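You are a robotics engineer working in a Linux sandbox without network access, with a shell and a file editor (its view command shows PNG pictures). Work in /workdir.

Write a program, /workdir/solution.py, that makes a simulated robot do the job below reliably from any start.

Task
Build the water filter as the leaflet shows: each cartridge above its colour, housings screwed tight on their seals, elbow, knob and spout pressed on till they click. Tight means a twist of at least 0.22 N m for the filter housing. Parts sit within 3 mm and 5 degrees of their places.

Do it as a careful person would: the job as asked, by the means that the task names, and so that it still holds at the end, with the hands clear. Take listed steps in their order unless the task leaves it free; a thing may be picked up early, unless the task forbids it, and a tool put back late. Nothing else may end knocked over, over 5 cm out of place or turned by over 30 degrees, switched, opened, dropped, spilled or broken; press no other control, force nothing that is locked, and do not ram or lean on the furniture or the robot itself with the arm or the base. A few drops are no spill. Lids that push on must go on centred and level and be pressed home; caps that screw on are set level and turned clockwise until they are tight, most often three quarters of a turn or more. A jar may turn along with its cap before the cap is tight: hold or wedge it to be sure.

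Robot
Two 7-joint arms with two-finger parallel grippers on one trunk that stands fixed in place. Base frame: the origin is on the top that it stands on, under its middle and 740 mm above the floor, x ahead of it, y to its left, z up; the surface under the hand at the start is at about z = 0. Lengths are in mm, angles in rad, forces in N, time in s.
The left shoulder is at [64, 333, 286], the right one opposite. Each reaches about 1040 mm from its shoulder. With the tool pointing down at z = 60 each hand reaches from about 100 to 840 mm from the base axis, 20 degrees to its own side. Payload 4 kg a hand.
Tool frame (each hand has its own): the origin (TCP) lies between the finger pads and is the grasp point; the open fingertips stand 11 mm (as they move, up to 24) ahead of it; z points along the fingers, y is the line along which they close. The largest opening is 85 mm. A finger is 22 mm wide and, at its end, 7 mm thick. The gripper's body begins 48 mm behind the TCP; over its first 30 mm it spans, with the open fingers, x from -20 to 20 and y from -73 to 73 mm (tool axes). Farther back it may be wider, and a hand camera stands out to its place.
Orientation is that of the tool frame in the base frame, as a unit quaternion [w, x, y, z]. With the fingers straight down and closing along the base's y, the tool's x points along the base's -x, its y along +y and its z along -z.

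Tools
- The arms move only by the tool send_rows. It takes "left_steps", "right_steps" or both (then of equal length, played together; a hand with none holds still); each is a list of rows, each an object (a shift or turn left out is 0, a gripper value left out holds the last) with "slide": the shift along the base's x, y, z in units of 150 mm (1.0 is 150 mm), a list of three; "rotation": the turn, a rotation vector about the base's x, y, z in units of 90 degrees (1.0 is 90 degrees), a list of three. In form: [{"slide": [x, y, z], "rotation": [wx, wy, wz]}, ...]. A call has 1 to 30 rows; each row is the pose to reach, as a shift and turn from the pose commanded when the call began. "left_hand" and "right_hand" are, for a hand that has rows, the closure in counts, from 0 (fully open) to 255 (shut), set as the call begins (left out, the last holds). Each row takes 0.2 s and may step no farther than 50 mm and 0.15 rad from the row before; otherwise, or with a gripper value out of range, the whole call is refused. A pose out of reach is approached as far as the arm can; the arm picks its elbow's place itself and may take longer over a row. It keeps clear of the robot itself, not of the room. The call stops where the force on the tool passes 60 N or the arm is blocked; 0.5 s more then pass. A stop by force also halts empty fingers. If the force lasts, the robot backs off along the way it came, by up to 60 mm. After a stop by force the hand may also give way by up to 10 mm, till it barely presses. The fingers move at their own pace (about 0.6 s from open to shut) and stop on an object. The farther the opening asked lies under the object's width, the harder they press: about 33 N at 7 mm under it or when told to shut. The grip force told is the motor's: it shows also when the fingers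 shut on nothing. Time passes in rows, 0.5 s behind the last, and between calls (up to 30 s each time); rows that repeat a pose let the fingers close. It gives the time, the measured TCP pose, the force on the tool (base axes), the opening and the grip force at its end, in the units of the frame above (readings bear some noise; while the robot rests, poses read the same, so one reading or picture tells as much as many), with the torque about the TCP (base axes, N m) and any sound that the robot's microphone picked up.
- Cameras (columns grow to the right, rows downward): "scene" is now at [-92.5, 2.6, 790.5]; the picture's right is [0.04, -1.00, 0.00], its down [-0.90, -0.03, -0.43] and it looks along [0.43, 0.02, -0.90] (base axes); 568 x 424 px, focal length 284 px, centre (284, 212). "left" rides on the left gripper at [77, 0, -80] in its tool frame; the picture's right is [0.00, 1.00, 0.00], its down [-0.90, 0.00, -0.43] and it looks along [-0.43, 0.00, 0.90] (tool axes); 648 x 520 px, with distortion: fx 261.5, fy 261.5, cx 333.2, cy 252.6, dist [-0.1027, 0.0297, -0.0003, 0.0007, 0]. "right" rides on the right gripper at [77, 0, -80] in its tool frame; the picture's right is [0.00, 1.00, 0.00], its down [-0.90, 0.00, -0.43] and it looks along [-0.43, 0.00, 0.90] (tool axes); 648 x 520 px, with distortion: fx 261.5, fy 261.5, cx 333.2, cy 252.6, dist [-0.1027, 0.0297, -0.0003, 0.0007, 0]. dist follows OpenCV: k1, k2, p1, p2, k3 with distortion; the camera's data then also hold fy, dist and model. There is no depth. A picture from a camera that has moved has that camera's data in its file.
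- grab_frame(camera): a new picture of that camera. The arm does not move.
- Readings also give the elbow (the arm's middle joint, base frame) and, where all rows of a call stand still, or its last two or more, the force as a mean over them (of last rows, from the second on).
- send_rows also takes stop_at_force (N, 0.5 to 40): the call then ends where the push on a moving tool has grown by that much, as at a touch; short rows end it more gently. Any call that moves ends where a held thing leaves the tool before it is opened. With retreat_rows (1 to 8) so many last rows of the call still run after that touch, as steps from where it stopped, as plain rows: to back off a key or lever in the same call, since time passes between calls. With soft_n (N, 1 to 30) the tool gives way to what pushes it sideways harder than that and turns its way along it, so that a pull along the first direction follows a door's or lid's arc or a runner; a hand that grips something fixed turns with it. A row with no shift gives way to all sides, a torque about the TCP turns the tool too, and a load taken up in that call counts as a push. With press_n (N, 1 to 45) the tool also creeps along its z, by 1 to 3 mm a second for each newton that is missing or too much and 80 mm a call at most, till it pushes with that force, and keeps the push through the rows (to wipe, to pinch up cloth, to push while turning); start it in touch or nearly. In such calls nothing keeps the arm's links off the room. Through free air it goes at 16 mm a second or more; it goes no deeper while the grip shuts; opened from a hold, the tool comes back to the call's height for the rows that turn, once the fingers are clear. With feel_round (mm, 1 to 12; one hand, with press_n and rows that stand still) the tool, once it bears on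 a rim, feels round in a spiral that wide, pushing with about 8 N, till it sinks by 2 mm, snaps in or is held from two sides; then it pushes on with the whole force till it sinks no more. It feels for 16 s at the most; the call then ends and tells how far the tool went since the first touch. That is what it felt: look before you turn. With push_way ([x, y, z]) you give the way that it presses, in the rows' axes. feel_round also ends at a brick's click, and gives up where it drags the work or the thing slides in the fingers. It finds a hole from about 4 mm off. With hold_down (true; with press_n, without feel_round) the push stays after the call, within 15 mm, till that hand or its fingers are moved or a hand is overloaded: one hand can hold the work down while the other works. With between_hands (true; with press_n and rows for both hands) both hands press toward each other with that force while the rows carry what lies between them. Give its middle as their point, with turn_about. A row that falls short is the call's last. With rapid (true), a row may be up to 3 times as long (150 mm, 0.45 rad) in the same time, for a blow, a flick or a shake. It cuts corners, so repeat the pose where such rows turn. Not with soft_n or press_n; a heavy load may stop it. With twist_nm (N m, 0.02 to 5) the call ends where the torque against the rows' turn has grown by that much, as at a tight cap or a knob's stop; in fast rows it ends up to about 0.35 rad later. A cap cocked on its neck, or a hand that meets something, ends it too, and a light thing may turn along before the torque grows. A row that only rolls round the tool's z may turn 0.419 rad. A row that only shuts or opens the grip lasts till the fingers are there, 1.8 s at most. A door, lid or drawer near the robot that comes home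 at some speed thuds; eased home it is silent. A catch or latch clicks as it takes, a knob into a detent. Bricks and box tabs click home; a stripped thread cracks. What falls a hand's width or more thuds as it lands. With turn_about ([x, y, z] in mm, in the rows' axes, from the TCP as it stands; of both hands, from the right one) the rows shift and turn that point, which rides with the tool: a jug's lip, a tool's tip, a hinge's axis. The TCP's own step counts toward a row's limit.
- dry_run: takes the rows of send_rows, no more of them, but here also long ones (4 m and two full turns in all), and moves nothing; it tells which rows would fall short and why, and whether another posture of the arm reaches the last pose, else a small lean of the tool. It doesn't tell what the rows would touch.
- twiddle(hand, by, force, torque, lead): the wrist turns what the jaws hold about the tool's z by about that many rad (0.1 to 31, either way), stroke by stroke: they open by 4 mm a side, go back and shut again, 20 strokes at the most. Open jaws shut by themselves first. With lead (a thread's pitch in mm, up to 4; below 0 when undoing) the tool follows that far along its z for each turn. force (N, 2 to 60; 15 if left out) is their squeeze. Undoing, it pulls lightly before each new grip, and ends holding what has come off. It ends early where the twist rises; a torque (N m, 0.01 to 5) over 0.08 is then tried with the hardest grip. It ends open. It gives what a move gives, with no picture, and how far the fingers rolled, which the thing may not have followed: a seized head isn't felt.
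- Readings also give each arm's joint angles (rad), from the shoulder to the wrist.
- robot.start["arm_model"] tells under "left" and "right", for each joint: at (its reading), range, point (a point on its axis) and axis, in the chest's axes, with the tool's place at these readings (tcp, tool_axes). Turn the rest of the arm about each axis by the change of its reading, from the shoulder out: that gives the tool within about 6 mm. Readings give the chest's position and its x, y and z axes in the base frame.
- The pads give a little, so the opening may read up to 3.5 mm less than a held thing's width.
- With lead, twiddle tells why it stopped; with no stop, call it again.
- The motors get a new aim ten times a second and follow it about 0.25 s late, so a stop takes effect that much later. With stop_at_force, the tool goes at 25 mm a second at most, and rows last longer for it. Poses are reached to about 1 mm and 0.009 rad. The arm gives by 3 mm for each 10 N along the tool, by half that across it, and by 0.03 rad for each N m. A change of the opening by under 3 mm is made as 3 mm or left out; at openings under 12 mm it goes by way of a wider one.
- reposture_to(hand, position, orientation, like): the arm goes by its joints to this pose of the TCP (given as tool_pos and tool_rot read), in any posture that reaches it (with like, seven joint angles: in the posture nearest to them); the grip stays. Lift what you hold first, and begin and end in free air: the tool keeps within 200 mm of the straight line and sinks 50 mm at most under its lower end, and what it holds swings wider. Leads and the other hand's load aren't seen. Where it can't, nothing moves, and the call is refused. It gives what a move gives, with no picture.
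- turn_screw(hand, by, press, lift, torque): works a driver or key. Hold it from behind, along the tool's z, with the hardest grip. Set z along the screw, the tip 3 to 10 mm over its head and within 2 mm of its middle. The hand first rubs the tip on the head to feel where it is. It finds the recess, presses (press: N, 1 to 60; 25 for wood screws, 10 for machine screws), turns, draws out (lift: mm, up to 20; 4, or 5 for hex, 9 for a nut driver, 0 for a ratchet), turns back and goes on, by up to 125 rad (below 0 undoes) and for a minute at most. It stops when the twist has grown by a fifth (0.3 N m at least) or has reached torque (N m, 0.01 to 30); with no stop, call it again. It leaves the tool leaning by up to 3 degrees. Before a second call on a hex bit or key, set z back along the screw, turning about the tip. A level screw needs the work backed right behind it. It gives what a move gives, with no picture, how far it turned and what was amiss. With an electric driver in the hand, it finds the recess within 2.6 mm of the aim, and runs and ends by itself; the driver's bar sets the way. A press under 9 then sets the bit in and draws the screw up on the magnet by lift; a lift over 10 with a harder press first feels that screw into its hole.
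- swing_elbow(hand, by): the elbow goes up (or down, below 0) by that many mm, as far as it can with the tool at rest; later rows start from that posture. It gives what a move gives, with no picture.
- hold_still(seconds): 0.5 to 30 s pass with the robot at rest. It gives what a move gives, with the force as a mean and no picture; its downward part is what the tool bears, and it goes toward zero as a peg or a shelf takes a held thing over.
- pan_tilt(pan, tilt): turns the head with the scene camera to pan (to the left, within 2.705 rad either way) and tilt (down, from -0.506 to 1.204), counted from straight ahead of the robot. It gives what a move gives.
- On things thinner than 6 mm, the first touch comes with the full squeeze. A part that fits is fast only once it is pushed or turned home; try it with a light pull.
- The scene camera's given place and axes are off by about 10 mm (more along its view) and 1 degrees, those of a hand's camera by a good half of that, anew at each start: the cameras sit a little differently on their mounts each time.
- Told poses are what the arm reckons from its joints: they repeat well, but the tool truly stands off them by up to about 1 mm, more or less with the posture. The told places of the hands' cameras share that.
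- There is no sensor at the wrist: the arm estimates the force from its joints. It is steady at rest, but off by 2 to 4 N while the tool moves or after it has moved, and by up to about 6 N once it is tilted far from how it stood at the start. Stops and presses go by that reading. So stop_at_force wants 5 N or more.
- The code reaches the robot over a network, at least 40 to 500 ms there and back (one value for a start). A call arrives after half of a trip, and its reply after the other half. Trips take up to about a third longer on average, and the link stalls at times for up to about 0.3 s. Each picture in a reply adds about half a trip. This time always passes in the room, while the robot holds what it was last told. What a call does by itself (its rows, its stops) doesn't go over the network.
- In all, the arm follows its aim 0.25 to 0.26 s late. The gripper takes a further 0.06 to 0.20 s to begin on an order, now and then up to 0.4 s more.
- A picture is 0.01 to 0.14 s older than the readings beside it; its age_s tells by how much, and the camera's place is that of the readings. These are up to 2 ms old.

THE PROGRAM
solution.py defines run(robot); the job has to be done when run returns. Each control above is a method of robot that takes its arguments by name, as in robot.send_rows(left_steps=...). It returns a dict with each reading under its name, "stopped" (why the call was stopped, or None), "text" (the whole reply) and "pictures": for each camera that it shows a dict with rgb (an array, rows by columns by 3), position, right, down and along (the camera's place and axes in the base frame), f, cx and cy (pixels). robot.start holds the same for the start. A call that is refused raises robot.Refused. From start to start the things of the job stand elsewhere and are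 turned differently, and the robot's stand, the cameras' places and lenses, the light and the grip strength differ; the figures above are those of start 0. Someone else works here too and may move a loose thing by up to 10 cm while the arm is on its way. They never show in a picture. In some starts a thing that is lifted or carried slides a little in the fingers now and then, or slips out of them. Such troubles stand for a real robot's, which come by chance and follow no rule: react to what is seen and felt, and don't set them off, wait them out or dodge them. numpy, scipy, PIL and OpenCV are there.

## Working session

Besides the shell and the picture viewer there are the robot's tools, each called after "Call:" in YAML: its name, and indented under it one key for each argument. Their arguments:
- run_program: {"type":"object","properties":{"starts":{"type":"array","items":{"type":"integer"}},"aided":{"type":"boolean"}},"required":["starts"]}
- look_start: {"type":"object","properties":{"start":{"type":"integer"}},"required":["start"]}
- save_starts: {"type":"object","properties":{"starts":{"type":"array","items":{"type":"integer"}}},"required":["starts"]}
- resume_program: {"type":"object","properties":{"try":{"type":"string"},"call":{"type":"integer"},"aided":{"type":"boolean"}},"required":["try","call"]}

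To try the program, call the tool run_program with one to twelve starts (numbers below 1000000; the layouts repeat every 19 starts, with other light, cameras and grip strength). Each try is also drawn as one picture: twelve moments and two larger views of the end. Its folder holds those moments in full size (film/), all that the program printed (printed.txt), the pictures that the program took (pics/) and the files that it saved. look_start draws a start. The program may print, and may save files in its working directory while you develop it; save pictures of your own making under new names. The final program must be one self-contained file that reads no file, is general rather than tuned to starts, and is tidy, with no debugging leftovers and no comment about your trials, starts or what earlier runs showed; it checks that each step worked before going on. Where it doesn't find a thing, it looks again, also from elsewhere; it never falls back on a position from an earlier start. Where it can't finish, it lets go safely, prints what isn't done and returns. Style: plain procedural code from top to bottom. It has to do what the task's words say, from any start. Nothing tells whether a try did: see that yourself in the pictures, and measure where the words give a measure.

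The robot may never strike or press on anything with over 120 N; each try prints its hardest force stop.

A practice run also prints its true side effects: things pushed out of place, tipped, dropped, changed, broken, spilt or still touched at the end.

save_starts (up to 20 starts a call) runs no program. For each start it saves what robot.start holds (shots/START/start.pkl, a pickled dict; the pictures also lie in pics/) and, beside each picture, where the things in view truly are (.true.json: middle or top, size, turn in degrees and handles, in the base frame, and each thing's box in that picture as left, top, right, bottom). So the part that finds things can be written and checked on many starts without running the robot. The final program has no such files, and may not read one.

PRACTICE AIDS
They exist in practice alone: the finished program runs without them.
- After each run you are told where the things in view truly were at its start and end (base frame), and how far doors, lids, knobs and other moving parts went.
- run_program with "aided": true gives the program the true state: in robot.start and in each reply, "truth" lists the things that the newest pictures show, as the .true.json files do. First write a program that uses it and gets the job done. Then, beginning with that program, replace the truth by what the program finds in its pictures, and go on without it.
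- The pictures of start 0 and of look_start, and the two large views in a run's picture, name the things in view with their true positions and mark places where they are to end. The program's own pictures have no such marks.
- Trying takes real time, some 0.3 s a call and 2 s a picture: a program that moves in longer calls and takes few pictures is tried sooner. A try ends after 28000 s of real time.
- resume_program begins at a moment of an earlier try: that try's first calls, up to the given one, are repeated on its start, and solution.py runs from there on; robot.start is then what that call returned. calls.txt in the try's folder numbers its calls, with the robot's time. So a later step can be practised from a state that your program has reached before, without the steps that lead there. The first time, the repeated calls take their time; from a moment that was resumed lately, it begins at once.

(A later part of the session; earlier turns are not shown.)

```bash
cd /workdir/dev; cat src/34_find.py src/36_survey.py
```

```text
# ---------------------------------------------------------------- finding things

PAINTS = ("pale blue", "blue", "red", "orange", "white", "black", "grey")
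LEVELS = (3, 8, 13, 19, 28, 44, 60, 77)  # heights at which the views are laid over each other
CELL = 2.0
LYING = {"cartridge": (40, 16.5, 0), "housing": (46, 26.3, 1.7), "knob": (11.5, 13.2, 0),  # middle, its height, pitch
         "elbow": (21, 8.8, 0), "spout": (60, 9.6, 4.2)}


def lying(kind, side=1):
    """How a part lies on the table, with its middle over the origin and its top end towards x."""
    middle, height, pitch = LYING[kind]
    return shift(z=height) @ turn("y", 90 + pitch) @ turn("z", 90 * side) @ shift(z=-middle)


def resting_poses(kind):
    """The ways in which a thing may rest, each with the turns about the vertical that look different."""
    all_round = range(0, 360, 10)
    if kind in ("base", "board"):
        return [(np.eye(4), range(-45, 46, 3))]
    if kind == "seal":
        return [(shift(z=z), [0]) for z in (0, RAIL_TOP)]
    if kind in ("elbow", "spout"):
        rests = [lying(kind, side) for side in (1, -1)]
        if kind == "spout":  # its hook may rest on something
            rests += [shift(z=3) @ turn("y", -4) @ turn("x", roll * side) @ lying(kind, side) for side in (1, -1) for roll in (0, 10)]
        return [(rest, range(0, 360, 6)) for rest in rests]
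    return [(np.eye(4), [0]), (lying(kind), all_round)]


def paint_maps(view):
    """For each pixel, how surely it shows something other than the mat, and how well it matches each paint."""
    light, red, blue = np.moveaxis(view.colour, 2, 0)
    solid = np.maximum(ramp(np.hypot(red, blue), 0.05, 0.13), ramp(-light, 0.9, 1.2))
    bluish, deep = ramp(blue - red, 0.15, 0.28), ramp(blue - red, 0.42, 0.65)
    warm, pink = ramp(red - blue, 0.3, 0.45), ramp(blue, -0.12, -0.03) * ramp(red, 0.35, 0.45)
    grey = ramp(red + blue, 0.08, 0.2) * (1 - bluish) * (1 - warm)
    return np.dstack([solid, bluish * (1 - deep), deep, warm * pink, warm * (1 - pink), grey * ramp(light, -0.45, -0.2),
                      grey * ramp(-light, 0.3, 0.6), grey * ramp(light, -0.8, -0.5)])


def lay_over(views, low, high, cell, levels):
    """Adds up the views' paint maps on level grids, the nearer views counting more. Gives the sums and the weights."""
    x, y = np.meshgrid(np.arange(low[0], high[0], cell), np.arange(low[1], high[1], cell), indexing="ij")
    sums = np.zeros((len(levels), *x.shape, 1 + len(PAINTS)), np.float32)
    weights = np.zeros(sums.shape[:-1], np.float32)
    for view in views:
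        maps = paint_maps(view)
        for k, z in enumerate(levels):
            points = np.dstack([x, y, np.full(x.shape, z)]).astype(np.float32)
            spots, seen = sight(view, points)
            weight = seen * np.minimum(400 ** 2 / np.square(points - eye(view)[:3, 3].astype(np.float32)).sum(-1), 1.5)
            sums[k] += sample(maps, spots) * weight[..., None]
            weights[k] += weight
    return sums, weights


def paint_slices(views, low, high):
    """For each level, cell and paint, how well the views agree that something of that paint is there."""
    sums, weights = lay_over(views, low, high, CELL, LEVELS)
    means = sums / (weights[..., None] + 0.01)
    paints = ramp(means[..., :1], 0.45, 0.9) * ramp(means[..., 1:], 0.1, 0.7)
    dull = (means[0, ..., 0] > 0.6) & (means[0, ..., 1 + PAINTS.index("orange")] < 0.5)
    wide = cv2.morphologyEx(cv2.medianBlur(dull.astype(np.uint8), 7), cv2.MORPH_OPEN, np.ones((71, 71), np.uint8))  # leaflets, walls
    return SimpleNamespace(low=np.array(low), paints=paints, free=np.array([wide == 0] * len(LEVELS)))


def claim(slices, thing):
    """Marks the cells that a thing fills, so that no other thing is sought there."""
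    k, i, j = np.nonzero(slices.free & (slices.paints.max(-1) > 0.05))
    points = np.c_[slices.low + CELL * np.c_[i, j], np.take(LEVELS, k)]
    gap = np.full(len(points), FAR)
    gap_to_pieces(SHAPES[thing.kind], thing.pose, points, np.zeros(len(points)), gap)
    slices.free[k, i, j] = gap > 1.5


def stencils(thing, rest):
    """For each paint of a thing, some points (x, y, level) inside what has that paint, the deepest first, and round it."""
    corners = place(rest, np.vstack([piece.points for piece in SHAPES[thing.kind]]))
    x, y = (np.arange(low - 12, high + 12, 1.5) for low, high in zip(corners.min(0)[:2], corners.max(0)[:2]))
    cells = np.stack(np.meshgrid(x, y, np.arange(len(LEVELS))), -1).reshape(-1, 3)
    levels = cells[:, 2].astype(int)
    points = np.c_[cells[:, :2], np.take(LEVELS, levels)]
    depths = np.array([depth_field(piece, rest, points) for piece in SHAPES[thing.kind]])
    if thing.kind == "spout":  # chrome mirrors the mat, but for a streak along its top
        depths = np.array([depth_field(piece, shift(z=2) @ rest, points) for piece in SHAPES[thing.kind]])
        depths[1] += 5 * (depths[1] < 0.5)
    found = []
    for paint in thing.paints:
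        depth = depths[np.resize(thing.paints, len(depths)) == paint].min(0)
        areas = np.bincount(levels, depth < 0.5)
        useful = areas[levels] >= 0.3 * areas.max()
        inside, around = (S.dice.permutation(np.flatnonzero(useful & test))[:100] for test in (depth < 0.5, (depth > 4) & (depth < 12)))
        found.append((paint, cells[inside[np.argsort(depth[inside])]], cells[around]))
    return found


def guesses(slices, thing, count=3):
    """The poses at which a thing best matches the slices, with their scores."""
    _, rows, columns = slices.free.shape
    images = {paint: np.array([slices.paints[..., PAINTS.index(paint)]] * 2) for paint in thing.paints}
    for image in images.values():
        image[0] *= slices.free
    found = []
    for rest, turns in resting_poses(thing.kind):
        parts = stencils(thing, rest)
        paint, (anchor, *_), _ = parts[0]
        starts = S.dice.permutation(np.argwhere(images[paint][0, int(anchor[2])] > 0.3))[:2500]
        poses = [turn("z", angle) @ shift(*-anchor[:2]) for angle in turns]
        scores = np.zeros((len(poses), len(starts)))
        for score, pose in zip(scores, poses):
            for paint, *stencil in parts:
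                for image, points, weight in zip(images[paint], stencil, (1, -0.8)):
                    steps = np.rint(place(pose, points) / [CELL, CELL, 1]).astype(int) @ [columns, 1, rows * columns]
                    score += image.take((starts @ [columns, 1])[:, None] + steps, mode="clip").mean(1) * weight / len(parts)
        for _ in range(min(count, len(starts))):
            a, b = np.unravel_index(np.argmax(scores), scores.shape)
            found.append((scores[a, b], shift(*(slices.low + CELL * starts[b])) @ poses[a] @ rest))
            scores[:, np.linalg.norm(starts - starts[b], axis=1) < 25 / CELL] = -1
    return sorted(found, key=lambda pair: -pair[0])


def best_views(views, point, count):
    """The nearest views that see this point."""
    seeing = [view for view in views if sight(view, point[None])[1][0]]
    return sorted(seeing, key=lambda view: np.linalg.norm(eye(view)[:3, 3] - point))[:count]


def play_of(thing, pose, slack):
    """How freely a resting thing may be fitted: it slides and turns, and a lying one may also rest askew."""
    askew = abs(pose[2, 2]) < 0.7 and thing.kind in ("elbow", "spout")
    return [slack, slack, 0.3, *[1.5] * 2, 4 * slack] if askew else [slack, slack, 0.01, 0.01, 0.01, 4 * slack]


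def confirm(thing, views, slack=3):
    """Fits a thing where it is thought to rest, and tells whether the views show it there."""
    pose, share = fit(views, thing, thing.pose, play_of(thing, thing.pose, slack), (8, 6, 4, 3, 2, 2))
    note("confirm", thing, pose, share)  #dev
    if share > 0.45:
        thing.pose = pose
        for part in S.things:
            if part.seat is not None:
                part.pose = S.base.pose @ part.seat
    return share > 0.45


def identify(thing, views, slices):
    """Looks for a thing in the views, and sets its pose if it is there."""
    options, best = guesses(slices, thing), 0
    for score, pose in options[:6]:
        if score > max(0.45, options[0][0] - 0.2):
            pose, share = fit(best_views(views, middle_of(thing.kind, pose), 5), thing, pose, play_of(thing, pose, 4))
            note(f"  guess {score:.2f}", thing, pose, share)  #dev
            if share > 0.52 and score + share > best:
                thing.pose, best = pose, score + share
    if best:
        claim(slices, thing)


def identify_missing(things, views, low, high):
    slices = paint_slices(views, low, high)
    for thing in S.things:
        if thing.pose is not None:
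            claim(slices, thing)
    for thing in things:
        if thing.pose is None:
            identify(thing, views, slices)


def seems_gone(thing, view):
    """Whether the view shows bare mat where the thing should be."""
    spots, seen = sight(view, place(thing.pose, balls_of(thing.kind)[:, :3]))
    near = np.linalg.norm(thing.pose[:3, 3] - eye(view)[:3, 3]) < 400
    return near and seen.mean() > 0.6 and sample(paint_maps(view)[..., 0], spots[None, seen]).mean() < 0.3


# ---------------------------------------------------------------- looking round

LEAN = 25.0  # how far the leaflets lean back
EVERYWHERE = (-100, -800), (900, 900)


def fence_in(wall, ahead):
    """Until the table has been seen from near: keeps the arms off the walls, high over the table, and short of
    the leaflets, which stand behind a base that is this far ahead."""
    S.wall = wall
    S.furniture = [block((ahead + 380, -900, 0), (1200, 900, 1200)), block((-100, -900, 0), (900, 900, 140)),
                   block((0, -900, 0), (400, 900, 330), shift(ahead + 80) @ turn("y", LEAN))]


def mat_edge(views):
    """How far the mat reaches to the left, where the wall stands."""
    sums, weights = lay_over(views, (100, 0), (600, 1000), 4, [0])
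    mat = ndimage.binary_opening(sums[0, ..., 0] < 0.3 * weights[0], np.ones((9, 9)))
    return 4.0 * np.flatnonzero(mat.any(0)).max(initial=100)


def map_clutter(views, cell=6.0):
    """Maps the room taken by everything but the known things, as distances from it."""
    levels = np.arange(3, 200, 18.0)
    sums, weights = lay_over(views, *EVERYWHERE, cell, levels)
    solid = (sums[..., 0] >= 0.6 * weights) & (weights - sums[..., 0] < 1)
    edge = mat_edge(views)
    solid[:, :, int((edge - EVERYWHERE[0][1]) / cell) - 2:] = False
    k, i, j = np.nonzero(solid)
    gap, points = np.full(len(k), FAR), np.c_[EVERYWHERE[0] + cell * np.c_[i, j], levels[k]]
    for thing in S.things:
        if thing.pose is not None:
            gap_to_pieces(SHAPES[thing.kind], thing.pose, points, np.zeros(len(k)), gap)
    solid[k, i, j] = gap > np.where(k == 0, 14, 0)
    heights = (levels[0] + 18 * (np.cumprod(solid, 0).sum(0) - 0.5)) * ndimage.binary_opening(solid[0], np.ones((2, 2)))
    tall = (heights > 70) & (heights < levels[-1])
    heights = np.maximum(heights, ndimage.maximum_filter(np.minimum(1.5 * heights * tall, 200) * (weights[0] > 0.5), 5))

    slope = np.tan(np.radians(LEAN))
    sheets = ndimage.maximum_filter1d(solid & (weights > 0), 2, axis=1, origin=-1)
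    sheets[:, :int((S.base_place[0] - EVERYWHERE[0][0]) / cell)] = False
    sheets = np.all([ndimage.shift(sheet, (-round(z * slope / cell), 0), order=0, cval=1) for sheet, z in zip(sheets, levels)], 0)
    behind = np.maximum.accumulate(ndimage.binary_opening(sheets, np.ones((1, 8))), 0)
    behind = ndimage.minimum_filter1d(ndimage.maximum_filter1d(behind, 15, axis=1), 13, axis=1)
    heights = np.where(behind, (np.cumsum(behind, 0) - 0.5) * cell / slope, heights)

    field = ndimage.distance_transform_edt((np.arange(75) + 0.5) * cell > heights[..., None], cell) - cell / 2
    S.clutter = SimpleNamespace(origin=np.r_[EVERYWHERE[0], cell / 2], cell=cell, field=field.astype(np.float32))
    S.dev_heights = heights  #dev
    S.wall, S.furniture = edge + 15, S.furniture[:1]


def camera_over(point, distance, lean, angle):
    """The tool pose that puts the hand's camera at that distance from a point, back along the fingers' line."""
    return shift(*point) @ turn("z", angle) @ turn("y", 180 - lean) @ shift(-MOUNT[0, 3], 0, -MOUNT[2, 3] - distance)


def look_from(hands, poses, costs):
    """A list with the view from the best of the tool poses, by the first hand that gets there; else an empty one."""
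    for hand in hands:
        try:
            if not S.held[hand] and go_to_one_of(hand, poses, costs) is not None:
                return [look(hand)]
        except Setback as why:
            print("Could not get a view:", why)
    return []


def look_down(hands, x, y, height, facing=None):
    ways = [(lean, angle) for lean in (0, 20) for angle in range(0, 360, 30)]
    costs = [0.1 * lean + (0 if facing is None else 2 - 2 * np.cos(np.radians(angle - facing)) + 2 * abs(np.sin(np.radians(angle))))
             for lean, angle in ways]
    return look_from(hands, [camera_over((x, y, 0), height, *way) for way in ways], costs)


def hands_for(y):
    """The hands in the order in which they are asked to look at something."""
    return HANDS if y > 0.5 * S.base_place[1] else HANDS[::-1]


def scan_table(offset=0):
    """Views of all the places where parts may lie."""
    x, y = S.base_place
    views = []
    for hands, lanes in ((HANDS[::-1], [-330, -110]), (HANDS, [110, 300])):
        for ahead, facing in ((130 - offset, 0), ((200 + x) / 2 - offset, 180), (x + 70, 0)):
            for lane in lanes:
                views += look_down(hands, ahead, y + lane - offset, 390, facing)
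            lanes.reverse()
    return views


def table_limits():
    return (-80, S.base_place[1] - 520), (S.base_place[0] + 300, S.wall)


def find_base_from_head():
    """Raises the arms out of the way, and finds roughly where the base stands."""
    reach = max(forward("left", joints_of("left"))[1][0, :, 1].max() + 60, tool_pose("left")[1, 3] + 85)
    fence_in(max(reach, 455), 280)
    for hand in HANDS:
        park(hand)
    views = []
    for pans in ((0.55, -0.1), (0.9, 0.25, -0.5)):
        for pan in pans:
            call("pan_tilt", pan=pan, tilt=1.15)
            views.append(look("scene"))
        found = guesses(paint_slices(views, (0, -400), (700, 800)), S.base)
        note(f"head {found[0][0]:.2f} {found[1][0]:.2f} {mat_edge(views)}", S.base, found[0][1], 0)  #dev
        if found and found[0][0] > 0.55:
            S.base_place = found[0][1][:2, 3]
            fence_in(mat_edge(views), S.base_place[0])
            return
    raise Setback("the filter base is not in view")


def survey():
    """Learns how the hand cameras sit, where all things are and what else stands about."""
    views = []
    for offset in (0, 55, 110):
        views += scan_table(offset)
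        if S.base.pose is None or S.board.pose is None:
            for hand in {view.camera for view in views}:
                find_fingers([view for view in views if view.camera == hand])
            calibrate(views, [], (5, 3, 2))
            for thing in (S.base, S.board):
                thing.pose = next((pose for score, pose in guesses(paint_slices(views, *table_limits()), thing) if score > 0.6), None)
            if S.base.pose is None or S.board.pose is None:
                continue
            calibrate(views, [S.base, S.board], (6, 4, 3, 2, 2))
        identify_missing(S.things, views, *table_limits())
        if all(thing.pose is not None for thing in S.things):
            break
    if S.base.pose is None or S.board.pose is None:
        raise Setback("the filter base or the seal board was not found")
    map_clutter(views)
    for thing in S.things:  #dev
        note("found", thing, thing.pose, 0)  #dev
    note(f"mounts {S.mounts} wall {S.wall}")  #dev


def search(thing):
    """Finds a lost thing again: first round its last place, then all over the table."""
    views = []
    for wide in (False, True):
        if wide:
            views += scan_table(S.dice.uniform(0, 100))
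        elif thing.last_seen is not None:
            x, y = thing.last_seen
            for dx, dy in ((50, 0), (-60, 100), (-60, -100)):
                views += look_down(hands_for(y), x + dx, y + dy, 340)
        for other in S.things:
            if other.pose is not None and other.seat is None:
                near = best_views(views, middle_of(other.kind, other.pose), 3)
                if len(near) > 1 and not confirm(other, near) and any(seems_gone(other, view) for view in near):
                    lose(other)
        lost = [other for other in S.things if other.pose is None and other not in S.held.values()]
        identify_missing(lost, views, *table_limits())
        if thing.pose is not None:
            return
    raise Setback(f"the {thing.name} was not found")


def lose(thing):
    thing.pose, thing.last_seen = None, thing.pose[:2, 3]


def read_bars():
    """The colours of the bars on the base's front, for each neck."""
    across, up = np.meshgrid(np.arange(-20, 21, 2.0), (9, 10, 11))
    points = np.array([place(S.base.pose, np.c_[np.full(up.size, -44.3), y + across.ravel(), up.ravel()]) for y in NECKS])
    for side, distance in ((0, 300), (80, 270), (-80, 330)):
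        ways = [(lean, angle) for lean in (38, 28) for angle in range(0, 360, 90)]
        poses = [S.base.pose @ shift(-45, side, 15) @ turn("y", -lean) @ camera_over((0, 0, 0), distance, 0, angle) for lean, angle in ways]
        for view in look_from(HANDS, poses, [0.2 * (38 - lean) + (angle % 180) / 45 for lean, angle in ways]):
            spots, seen = sight(view, points)
            light, red, blue = np.median(sample(view.colour, spots), 1).T
            orange = int(np.argmax(red - blue))
            black, white = sorted(set(range(3)) - {orange}, key=lambda k: light[k])
            note(f"bars {light} {red - blue} {seen.mean(1)}")  #dev
            if seen.mean(1).min() > 0.7 and (red - blue)[orange] > (red - blue)[white] + 0.15 and light[white] > light[black] + 0.25:
                return [{white: "white", black: "black", orange: "orange"}[k] for k in range(3)]
    raise Setback("the colour bars could not be read")
```

```bash
cd /workdir/dev; cat src/40_plan.py src/50_job.py
```

```text
# ---------------------------------------------------------------- choosing grips

ROUND = ("seal", "cartridge", "housing", "knob")
RISE = {"seal": 35, "cartridge": 40, "housing": 105, "knob": 35, "elbow": 35, "spout": 35}  # start of the way down
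STEEPEST = {"seal": 0, "cartridge": 55, "housing": 0, "knob": 20, "elbow": 0, "spout": 75}  # tilt of the last grip
# Ways to take a part: the point on it (x, z), its width there, how far that point lies from the pads' middle
# and from their tips, the fingers' tilts from its axis, the hand's turns round its axis, and a cost.
ALL_ROUND, ACROSS, ASKEW = tuple(range(0, 360, 30)), (90, 270), (75, 105, 255, 285)
TAKES = {
    "seal": [((0, 2.5), 5, 0, 2.2, (0,), ALL_ROUND, 0)],
    "cartridge": [((0, 68), 33, 0, 14, (0, 20), ALL_ROUND, 0), ((0, 60), 33, 0, 10, (40, 55, 70, 90), ALL_ROUND, 0)],
    "housing": [((0, 76), 49, 0, 13, (0,), ALL_ROUND, 0), ((0, 62), 49, 0, 12, (35, 45, 60, 75), ALL_ROUND + ASKEW, 0),
                ((0, 48), 49, 0, 13, (90,), ALL_ROUND + ASKEW, 0)],
    "knob": [((0, 14), 26, 0, 8, (0, 20), ALL_ROUND, 0), ((0, 13), 26, 2, 5, (45, 60), ALL_ROUND, 0.5),
             ((0, 12), 26, 0, 8, (90,), ALL_ROUND, 1)],
    "elbow": [((8.75, 32.5), 34.5, 0, 12, (0,), ACROSS, 0), ((0, 30), 17, 0, 10, (0,), (0, 180), 0.5),
              ((8.75, 32.5), 34.5, 6, 4.5, (45, 65), ACROSS, 0), ((8.75, 32.5), 34.5, 0, 6.5, (90,), ACROSS, 0)],
    "spout": [((0, 28), 22, 4, 5.5, (45,), ACROSS, 0), ((0, 28), 22, 2, 5.5, (60,), ACROSS, 0),
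              ((0, 28), 22, 0, 6.5, (75,), ACROSS, 0), ((0, 28), 22, 0, 9, (90,), ACROSS, 0),
              ((0, 30), 22, 0, 8, (50, 70), (0, 30, 60, 120, 150, 210, 240, 300, 330), 1)],
}


def grip_families(kind):
    """Lists of grips; those in one list differ only by a turn round a round part's axis."""
    families = []
    for (x, z), width, aside, bite, tilts, turns, cost in TAKES[kind]:
        for tilt in tilts:
            for flip in (0, 180) if tilt or kind == "seal" else (0,):
                hold = (shift(y=22.5 if kind == "seal" else 0) @ turn("y", 180 - tilt)
                        @ shift(aside, 0, bite - tip_reach(width)) @ turn("z", flip))
                grips = [SimpleNamespace(tool=shift(x, 0, z) @ turn("z", a) @ hold, width=width, tilt=tilt,
                                         cost=cost + tilt / 45) for a in turns]
                families += [grips] if kind in ROUND else [[grip] for grip in grips]
    return sorted(families, key=lambda grips: grips[0].cost)


def back(tools, distance):
    return tools @ shift(z=-distance)


def grip_gap(hand, thing, tools, width, opening):
    """The least gap round the hand as it comes to these poses, or leaves them, with that opening."""
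    if thing.kind == "seal":
        tools = shift(z=5) @ tools
    wide, shut = hand_balls(opening), finger_balls(width)
    floor = np.minimum(*[(place(tools, balls[:, :3])[..., 2] - balls[:, 3]).min(-1) for balls in (wide, shut)])
    gap = np.where(floor > 1, FAR, -1.0)
    for distance in (0, 20, 45):
        alive = np.flatnonzero(gap > 0)
        if len(alive):
            centres = place(back(tools[alive], distance), wide[:, :3])
            gap[alive] = np.minimum.reduce([gap[alive], room_gap(centres, wide[:, 3], thing, table=False),
                                            trunk_gap(centres, wide[:, 3], BESIDE[hand])])
    return gap


def choose_pick(hand, thing, pose, grips):
    """The best of these grips on a part that rests at this pose."""
    tools = pose @ np.array([grip.tool for grip in grips])
    width, lying = grips[0].width, abs(pose[2, 2]) < 0.7
    allowed = (tools[:, 2, 2] < 0.1) & (np.abs(tools[:, 2, 1]) < (0.3 if lying else 0.2))
    costs, openings = np.full(len(grips), np.inf), np.zeros(len(grips))
    for spare, extra in ((13, 0),) if thing.kind == "seal" else ((24, 0), (15, 0.5), (9, 1.5)):
        if allowed.any():
            gap = np.full(len(grips), -1.0)
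            gap[allowed] = grip_gap(hand, thing, tools[allowed], width, width + spare)
            cost = np.where(gap > 1.5, extra + 0.3 * np.maximum(10 - gap, 0) + 3 * np.abs(tools[:, 2, 1]), np.inf)
            openings[cost < costs] = width + spare
            costs = np.minimum(costs, cost)
    clear = np.flatnonzero(np.isfinite(costs))
    found = len(clear) and best_posture(hand, [[back(t, 50), t, shift(z=50) @ t] for t in tools[clear]], costs[clear])
    if not found:
        return None
    best = clear[found[0]]
    return SimpleNamespace(hand=hand, grip=grips[best], tool=tools[best], opening=openings[best], joints=found[1],
                           cost=found[2] + grips[best].cost)


def choose_put(hand, thing, in_hand, width, targets, costs):
    """The best of these target poses for a part that the hand holds in this way."""
    tools = np.array(targets) @ inverse(in_hand)
    gap = np.full(len(tools), -1.0)
    allowed = tools[:, 2, 2] < 0.1
    if allowed.any():
        gap[allowed] = grip_gap(hand, thing, tools[allowed], width, width + 9)
    clear = np.flatnonzero(gap > 1.5)
    ways = [[shift(z=RISE[thing.kind]) @ t, t, back(t, 50)] for t in tools[clear]]
    found = len(clear) and best_posture(hand, ways, np.array(costs)[clear] + 0.3 * np.maximum(10 - gap[clear], 0))
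    if not found:
        return None
    best = clear[found[0]]
    return SimpleNamespace(index=best, target=targets[best], joints=found[1], cost=found[2])


def choose_move(thing, pose, targets, costs=None, hands=HANDS, steepest=90):
    """The cheapest way for one hand to take a part from this pose to one of the targets."""
    costs = np.zeros(len(targets)) if costs is None else costs
    best = None
    for grips in grip_families(thing.kind):
        if grips[0].tilt > steepest or best and grips[0].cost + 1.5 > best.cost:
            continue
        for hand in hands:
            pick = choose_pick(hand, thing, pose, grips)
            put = pick and choose_put(hand, thing, inverse(pick.grip.tool), pick.grip.width, targets, costs)
            if put and (not best or pick.cost + put.cost < best.cost):
                best = SimpleNamespace(pick=pick, targets=targets, costs=costs, cost=pick.cost + put.cost)
    return best


def turned_round(pose, step=30):
    return [pose @ turn("z", a) for a in range(0, 360, step)]


def free_spots(thing, count=3):
    """Places on the table, apart from each other, with room all round and in easy reach."""
    x, y = (v.ravel() for v in np.meshgrid(np.arange(130, 520, 15.0), S.base.pose[1, 3] + np.arange(-400, 360, 15.0)))
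    room = np.full(len(x), np.inf)
    for z in (5, 40, 110):
        centres = np.c_[x, y, np.full(len(x), z)][:, None]
        gaps = [np.minimum(room_gap(centres, r, thing, table=False), trunk_gap(centres, r + 40)) for r in (0, FAR)]
        room = np.minimum(room, np.where(gaps[0] < FAR, gaps[0], FAR + gaps[1]))
    reach = np.array([np.hypot(x - 60, y - side) for side in (330, -330)])
    score = (room - 0.15 * np.maximum(reach - 620, 0).sum(0) - 0.2 * np.maximum(330 - reach, 0).sum(0)
             - 0.02 * np.linalg.norm(np.c_[x, y] - S.base.pose[:2, 3], axis=1))
    score[room < 45] = -np.inf
    spots = []
    while len(spots) < count and np.isfinite(score.max()):
        best = np.argmax(score)
        spots.append(shift(x[best], y[best]))
        score[np.hypot(x - x[best], y - y[best]) < 110] = -np.inf
    return spots


def rests(thing):
    """Where a part can be left between two grips: upright places, then lying ones. Each is a list of like poses."""
    spots = free_spots(thing)
    if thing.kind in ROUND:
        upright = [turned_round(spot) for spot in spots]
    else:
        taken = [other.pose[:3, 3] for other in S.things if other.pose is not None and other is not thing]
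        stands = [S.board.pose @ shift(0, y, STAND_TOP - STEM_LENGTH) for y in STANDS]
        upright = [[pose] for stand in stands for pose in turned_round(stand, 45)
                   if all(np.linalg.norm(stand[:3, 3] - point) > 15 for point in taken)]
    flat = [] if thing.kind == "seal" else [pose @ lying(thing.kind) for spot in spots for pose in turned_round(spot, 45)]
    return upright, [[pose @ turn("z", a) for a in ((0, 180) if thing.kind in ROUND else (0,))] for pose in flat]


def plan_next_move(thing, goals):
    """The first move on the cheapest way to one of the goals, by way of up to three resting places."""
    best = choose_move(thing, thing.pose, goals, steepest=STEEPEST[thing.kind])
    if best:
        best.last = True
    upright, flat = rests(thing)
    targets, costs, steepest = goals, np.zeros(len(goals)), STEEPEST[thing.kind]
    for level, places in enumerate((upright + flat * (thing.kind not in ROUND), flat, upright + flat), 1):
        if best and best.cost < 9 * level + 3:
            break
        onward = []
        for poses in sorted(places, key=lambda poses: S.dice.random())[:24]:
            move = len(onward) < 6 and choose_move(thing, poses[0], targets, costs, steepest=steepest)
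            if move:
                onward.append((poses, move.cost + 5))
        if not onward:
            continue
        targets = [pose for poses, _ in onward for pose in poses]
        costs, steepest = np.array([cost for poses, cost in onward for _ in poses]), 90
        move = choose_move(thing, thing.pose, targets, costs)
        if move and (not best or move.cost < best.cost):
            move.last, best = False, move
    if not best:
        raise Setback(f"no grip found for the {thing.name}")
    return best


# ---------------------------------------------------------------- handling parts

DOWN = [0, 0, -1]
ENTRY = {"seal": 0, "cartridge": 16, "housing": 6, "knob": 12, "elbow": 14, "spout": 14}  # a part meets its place this high


def refind(hand, thing):
    """Measures a part from where the hand is; gives up the approach if it or a neighbour has been moved."""
    view = look(hand)
    moved = [other for other in S.things if other.kind in TAKES and other.pose is not None and other.seat is None
             and other is not thing and seems_gone(other, view)]
    if not confirm(thing, [view]):
        moved.append(thing)
    for other in moved:
        lose(other)
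    if moved:
        raise Setback(f"the {moved[0].name} is not where it was")


def pick_up(thing, pick):
    hand, grip = pick.hand, pick.grip
    S.hand = hand
    set_width(hand, pick.opening)
    travel(hand, pick.joints, back(pick.tool, 50))
    for distance in (25, 0):
        refind(hand, thing)
        tool = back(thing.pose @ grip.tool, distance)
        if glide(hand, tool, 6, stop_at_force=25)["stopped"] and np.linalg.norm(tool_pose(hand)[:3, 3] - tool[:3, 3]) > 3:
            lose(thing)
            raise Setback(f"the hand met something on its way to the {thing.name}")
    set_width(hand, 0)
    if abs(width_of(hand) - grip.width - 1) > 4:
        set_width(hand, pick.opening)
        lose(thing)
        raise Setback(f"the {thing.name} was not gripped as meant")
    thing.pose, thing.in_hand, thing.width, S.held[hand] = None, inverse(grip.tool), width_of(hand), thing
    glide(hand, shift(z=50) @ tool, 8)


def measure_held(hand, view):
    """Fits how a part sits between the fingers, where it may have slid or swung."""
    thing, tool = S.held[hand], tool_pose(hand)
    pinch = tool @ shift(z=tip_reach(thing.width) - 8)
    spread = [2, 0.4, 2, 4, 6, 4] if thing.kind in ("seal", "spout") else [2, 0.3, 2, 0.7, 6, 0.7]
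    slides = [(0, 0, 0)] + [(x, z, a) for x in (0, -6, 6) for z in (0, -6, 6) for a in (0, -14, 14) if x or z or a]
    fits = []
    for x, z, a in slides:
        pose = pinch @ twist([x, 0, z, 0, a, 0]) @ inverse(pinch) @ tool @ thing.in_hand
        fits.append(fit([view], thing, pose, spread, (9, 7, 5, 3, 2, 2), pinch))
        if fits[0][1] > 0.6:
            break
    pose, share = max(fits[:1] + [(pose, share - 0.08) for pose, share in fits[1:]], key=lambda pair: pair[1])
    note(f"held {len(fits)} prior", thing, tool @ thing.in_hand, fits[0][1])  #dev
    note("held", thing, pose, share)  #dev
    if share > 0.3:
        thing.in_hand = inverse(tool) @ pose
        view.held = [(thing, pose)]


def carry(hand, targets, costs, support):
    """Takes the held part over the best of the targets, lines it up just above it, and gives that target."""
    thing = S.held[hand]
    measure_held(hand, look(hand))
    put = choose_put(hand, thing, thing.in_hand, thing.width, targets, costs)
    if not put:
        raise Setback(f"the {thing.name} cannot be put down as it is held")
    target = put.target
    travel(hand, put.joints, shift(z=RISE[thing.kind]) @ target @ inverse(thing.in_hand))
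    if support is None and thing.kind not in ROUND and target[2, 2] > 0.9:
        support = S.board
    low = ENTRY[thing.kind] * (support is not None) + 4
    for height in (low + 4, low):
        view = look(hand)
        measure_held(hand, view)
        if support:
            before = support.pose
            if not confirm(support, [view], 0.7):
                raise Setback(f"the {support.name} is not where it was")
            target = support.pose @ inverse(before) @ target
        tool = target @ inverse(thing.in_hand)
        glide(hand, shift(z=max(tool_pose(hand)[2, 3] - tool[2, 3], height)) @ tool)
        glide(hand, shift(z=height) @ tool, 8)
    return target, support


def height_over(hand, target):
    return (tool_pose(hand) @ S.held[hand].in_hand)[2, 3] - target[2, 3]


def press(hand, force, **options):
    """Presses straight down, and tells whether something clicked."""
    return "snap" in str(send(hand, stand_still(8), press_n=force, push_way=DOWN, **options).get("heard"))


def lower(hand, target, into_hole):
    """Sets the held part down, feeling for the hole if it meets a rim. Tells whether it clicked."""
    thing = S.held[hand]
    clicked = "snap" in str(glide(hand, shift(z=-1) @ target @ inverse(thing.in_hand), 1.5, stop_at_force=8).get("heard"))
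    if height_over(hand, target) > 3:
        clicked |= press(hand, 10, feel_round=5) if into_hole else press(hand, 6)
    if height_over(hand, target) > 4:
        measure_held(hand, look(hand))
    if height_over(hand, target) > 4:
        raise Setback(f"the {thing.name} does not go down into its place")
    return clicked


def let_go(hand, pose, spare=10):
    thing, S.held[hand] = S.held[hand], None
    thing.pose = pose
    set_width(hand, thing.width + spare)


def draw_back(hand):
    glide(hand, back(tool_pose(hand), 50), 10)


def set_aside(hand, targets, costs):
    """Leaves the held part at one of these resting places."""
    thing = S.held[hand]
    target, support = carry(hand, targets, costs, None)
    lower(hand, target, support is not None)
    let_go(hand, target)
    draw_back(hand)
    refind(hand, thing)


def get_clear():
    """After a setback: takes the working hand out of what it was in, and sets down what it holds."""
    hand = S.hand
    thing, tool = S.held[hand], tool_pose(hand)
    if thing:
        if tool[2, 3] < 250:
            glide(hand, shift(z=RISE[thing.kind]) @ tool, 8)
        upright, flat = rests(thing)
        places = [(pose, cost) for group, cost in ((upright, 0), (flat, 3)) for poses in group for pose in poses]
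        set_aside(hand, *zip(*places))
    elif tool[2, 3] < 200:
        draw_back(hand)


# ---------------------------------------------------------------- seating parts

def seat_seal(hand, seal, target):
    """Lets the seal fall from just over the neck, so that it drops round it."""
    glide(hand, target @ inverse(seal.in_hand), 2)
    let_go(hand, shift(z=DECK - target[2, 3]) @ target, 7)
    draw_back(hand)


def seat_cartridge(hand, cartridge, target):
    lower(hand, target, True)
    press(hand, 8)
    let_go(hand, target)
    draw_back(hand)


def seat_housing(hand, housing, target):
    """Sets the housing level on the thread and turns it clockwise till it is tight."""
    lower(hand, target, True)
    let_go(hand, target)
    grips = [target @ grip.tool for grip in grip_families("housing")[0]]
    glide(hand, min(grips, key=lambda tool: angle_between(tool[:3, 0], tool_pose(hand)[:3, 0])))
    start = tool_pose(hand)[2, 3]
    for _ in range(5):
        reply = call("twiddle", hand=hand, by=16, force=30, torque=0.35, lead=3)
        if "torque asked for" in str(reply["stopped"]) and start - tool_pose(hand)[2, 3] > 4:
            break
    else:
        raise Setback("the housing does not come tight")
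    housing.pose = shift(z=-6) @ target
    draw_back(hand)


def seat_click(hand, part, target):
    """Presses a part home with the grip; if the fingers slide first, with the fingertips on its shoulder."""
    clicked = lower(hand, target, True) or any(press(hand, force) for force in (16, 22, 28))
    tool = tool_pose(hand)
    let_go(hand, shift(z=-1) @ target)
    draw_back(hand)
    if not clicked:
        if part.kind == "spout":
            tool = shift(z=38) @ target @ inverse(part.in_hand)
            glide(hand, back(tool, 50))
            glide(hand, tool, 8)
            set_width(hand, 13)
        else:
            top = target @ shift(z=SHAPES[part.kind][part.kind == "elbow"].points[:, 2].max())
            set_width(hand, 0)
            glide(hand, shift(*(top[:3, 3] - tool[:3, 3] - (tip_reach(0) + 4) * tool[:3, 2])) @ tool, 8)
        clicked = any(press(hand, force) for force in (20, 30, 40))
        glide(hand, shift(z=6) @ tool_pose(hand), 3)
        set_width(hand, 35)
        draw_back(hand)
    if not clicked:
        raise Setback(f"the {part.name} did not click")


SEATING = {"seal": seat_seal, "cartridge": seat_cartridge, "housing": seat_housing,
           "knob": seat_click, "elbow": seat_click, "spout": seat_click}


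def check_seated(hand, part):
    """Looks whether the part sits in its place on the base, which may have shifted."""
    view = look(hand)
    part.seat = inverse(S.base.pose) @ part.pose
    confirm(S.base, [view], 1.5)
    pose, share = fit([view], part, part.pose, [1, 1, 1, 1.5, 1.5, 5], (6, 4, 3, 2, 2))
    note("seated", part, pose, share)  #dev
    if share < 0.35 or np.linalg.norm(middle_of(part.kind, pose) - middle_of(part.kind, part.pose)) > 4:
        part.seat = None
        lose(part)
        raise Setback(f"the {part.name} is not seen in its place")


def next_move(parts, goals):
    """The part, of some that are alike, that is easiest to take on to the goals, and its next move."""
    for part in S.things:
        if part.pose is None and (part in parts or part.last_seen is not None):
            search(part)
    options, trouble = [], None
    for part in sorted(parts, key=lambda part: (part.pose[2, 2] < 0.9, np.linalg.norm(part.pose[:3, 3] - goals()[0][:3, 3]))):
        try:
            options.append((part, plan_next_move(part, goals())))
            if options[-1][1].last or options[-1][1].cost < 20:
                break
        except Setback as why:
            trouble = why
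    if not options:
        raise trouble
    return min(options, key=lambda option: option[1].cost)


def install(name, place_on_base):
    """Takes one of the loose parts of that name to a place on the base and seats it. Tells whether that worked."""
    parts = [part for part in S.things if part.name == name and part.seat is None]

    def goals():
        goal = S.base.pose @ place_on_base
        return turned_round(goal) if parts[0].kind in ROUND else [goal]

    setbacks = 0
    for _ in range(16):
        try:
            get_clear() if setbacks else None
            part, move = next_move(parts, goals)
            hand = move.pick.hand
            note(f"move {name} {hand} tilt {move.pick.grip.tilt} open {move.pick.opening} last {move.last} cost {move.cost:.1f}")  #dev
            pick_up(part, move.pick)
            if not move.last:
                set_aside(hand, move.targets, move.costs)
                continue
            target, _ = carry(hand, goals(), np.zeros(len(goals())), S.base)
            SEATING[part.kind](hand, part, target)
            check_seated(hand, part)
            return True
        except Setback as why:
            print(f"{name}: {why}")
            note(f"SETBACK {why}")  #dev
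            setbacks += 1
            if setbacks > 6:
                break
    return False


# ---------------------------------------------------------------- the job

THINGS = [("base", "filter base", ("white",)), ("board", "seal board", ("orange",)),
          *[("housing", "housing", ("blue", "pale blue"))] * 3,
          *[("cartridge", f"{paint} cartridge", (paint,)) for paint in ("orange", "black", "white")],
          ("knob", "knob", ("red",)), ("elbow", "elbow", ("blue",)), *[("seal", "seal", ("black",))] * 3,
          ("spout", "spout", ("grey",))]


class Thing(SimpleNamespace):
    """A thing on the table. Its pose is None while it is held or lost; its seat is its pose on the base."""
    __eq__ = object.__eq__
    pose = in_hand = width = seat = last_seen = None


def begin(robot):
    S.robot, S.read, S.dice = robot, dict(robot.start), np.random.default_rng(0)
    S.arms = {hand: learn_arm(robot.start["arm_model"][hand], np.array(robot.start["chest position"])) for hand in HANDS}
    S.tints = {camera: [] for camera in ("scene", *HANDS)}
    S.mounts = {camera: np.zeros(6) for camera in S.tints}
    S.things = [Thing(kind=kind, name=name, paints=paints) for kind, name, paints in THINGS]
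    S.base, S.board = S.things[:2]
    S.held, S.hand, S.clutter = dict.fromkeys(HANDS), "left", None


def steps_of_job(colours):
    """The leaflet's steps: each part's name and where it is let down on the base."""
    return ([("seal", shift(0, y, NECK_TOP + 0.7)) for y in NECKS]
            + [(f"{colour} cartridge", shift(0, y, DECK)) for colour, y in zip(colours, NECKS)]
            + [("housing", shift(0, y, 45)) for y in NECKS]
            + [("knob", shift(*STEM, 39)), ("elbow", shift(*INLET, 37) @ turn("z", 180)),
               ("spout", shift(*OUTLET, 37) @ turn("z", 180))])


def run(robot):
    begin(robot)
    try:
        find_base_from_head()
        survey()
        steps = steps_of_job(read_bars())
    except Setback as why:
        print("Nothing is built:", why)
        return
    while steps and install(*steps[0]):
        steps.pop(0)
    try:
        if steps:
            print("Not done:", ", ".join(name for name, _ in steps))
            get_clear()
        for hand in HANDS:
            park(hand)
    except Setback as why:
        print("Could not draw back:", why)
```

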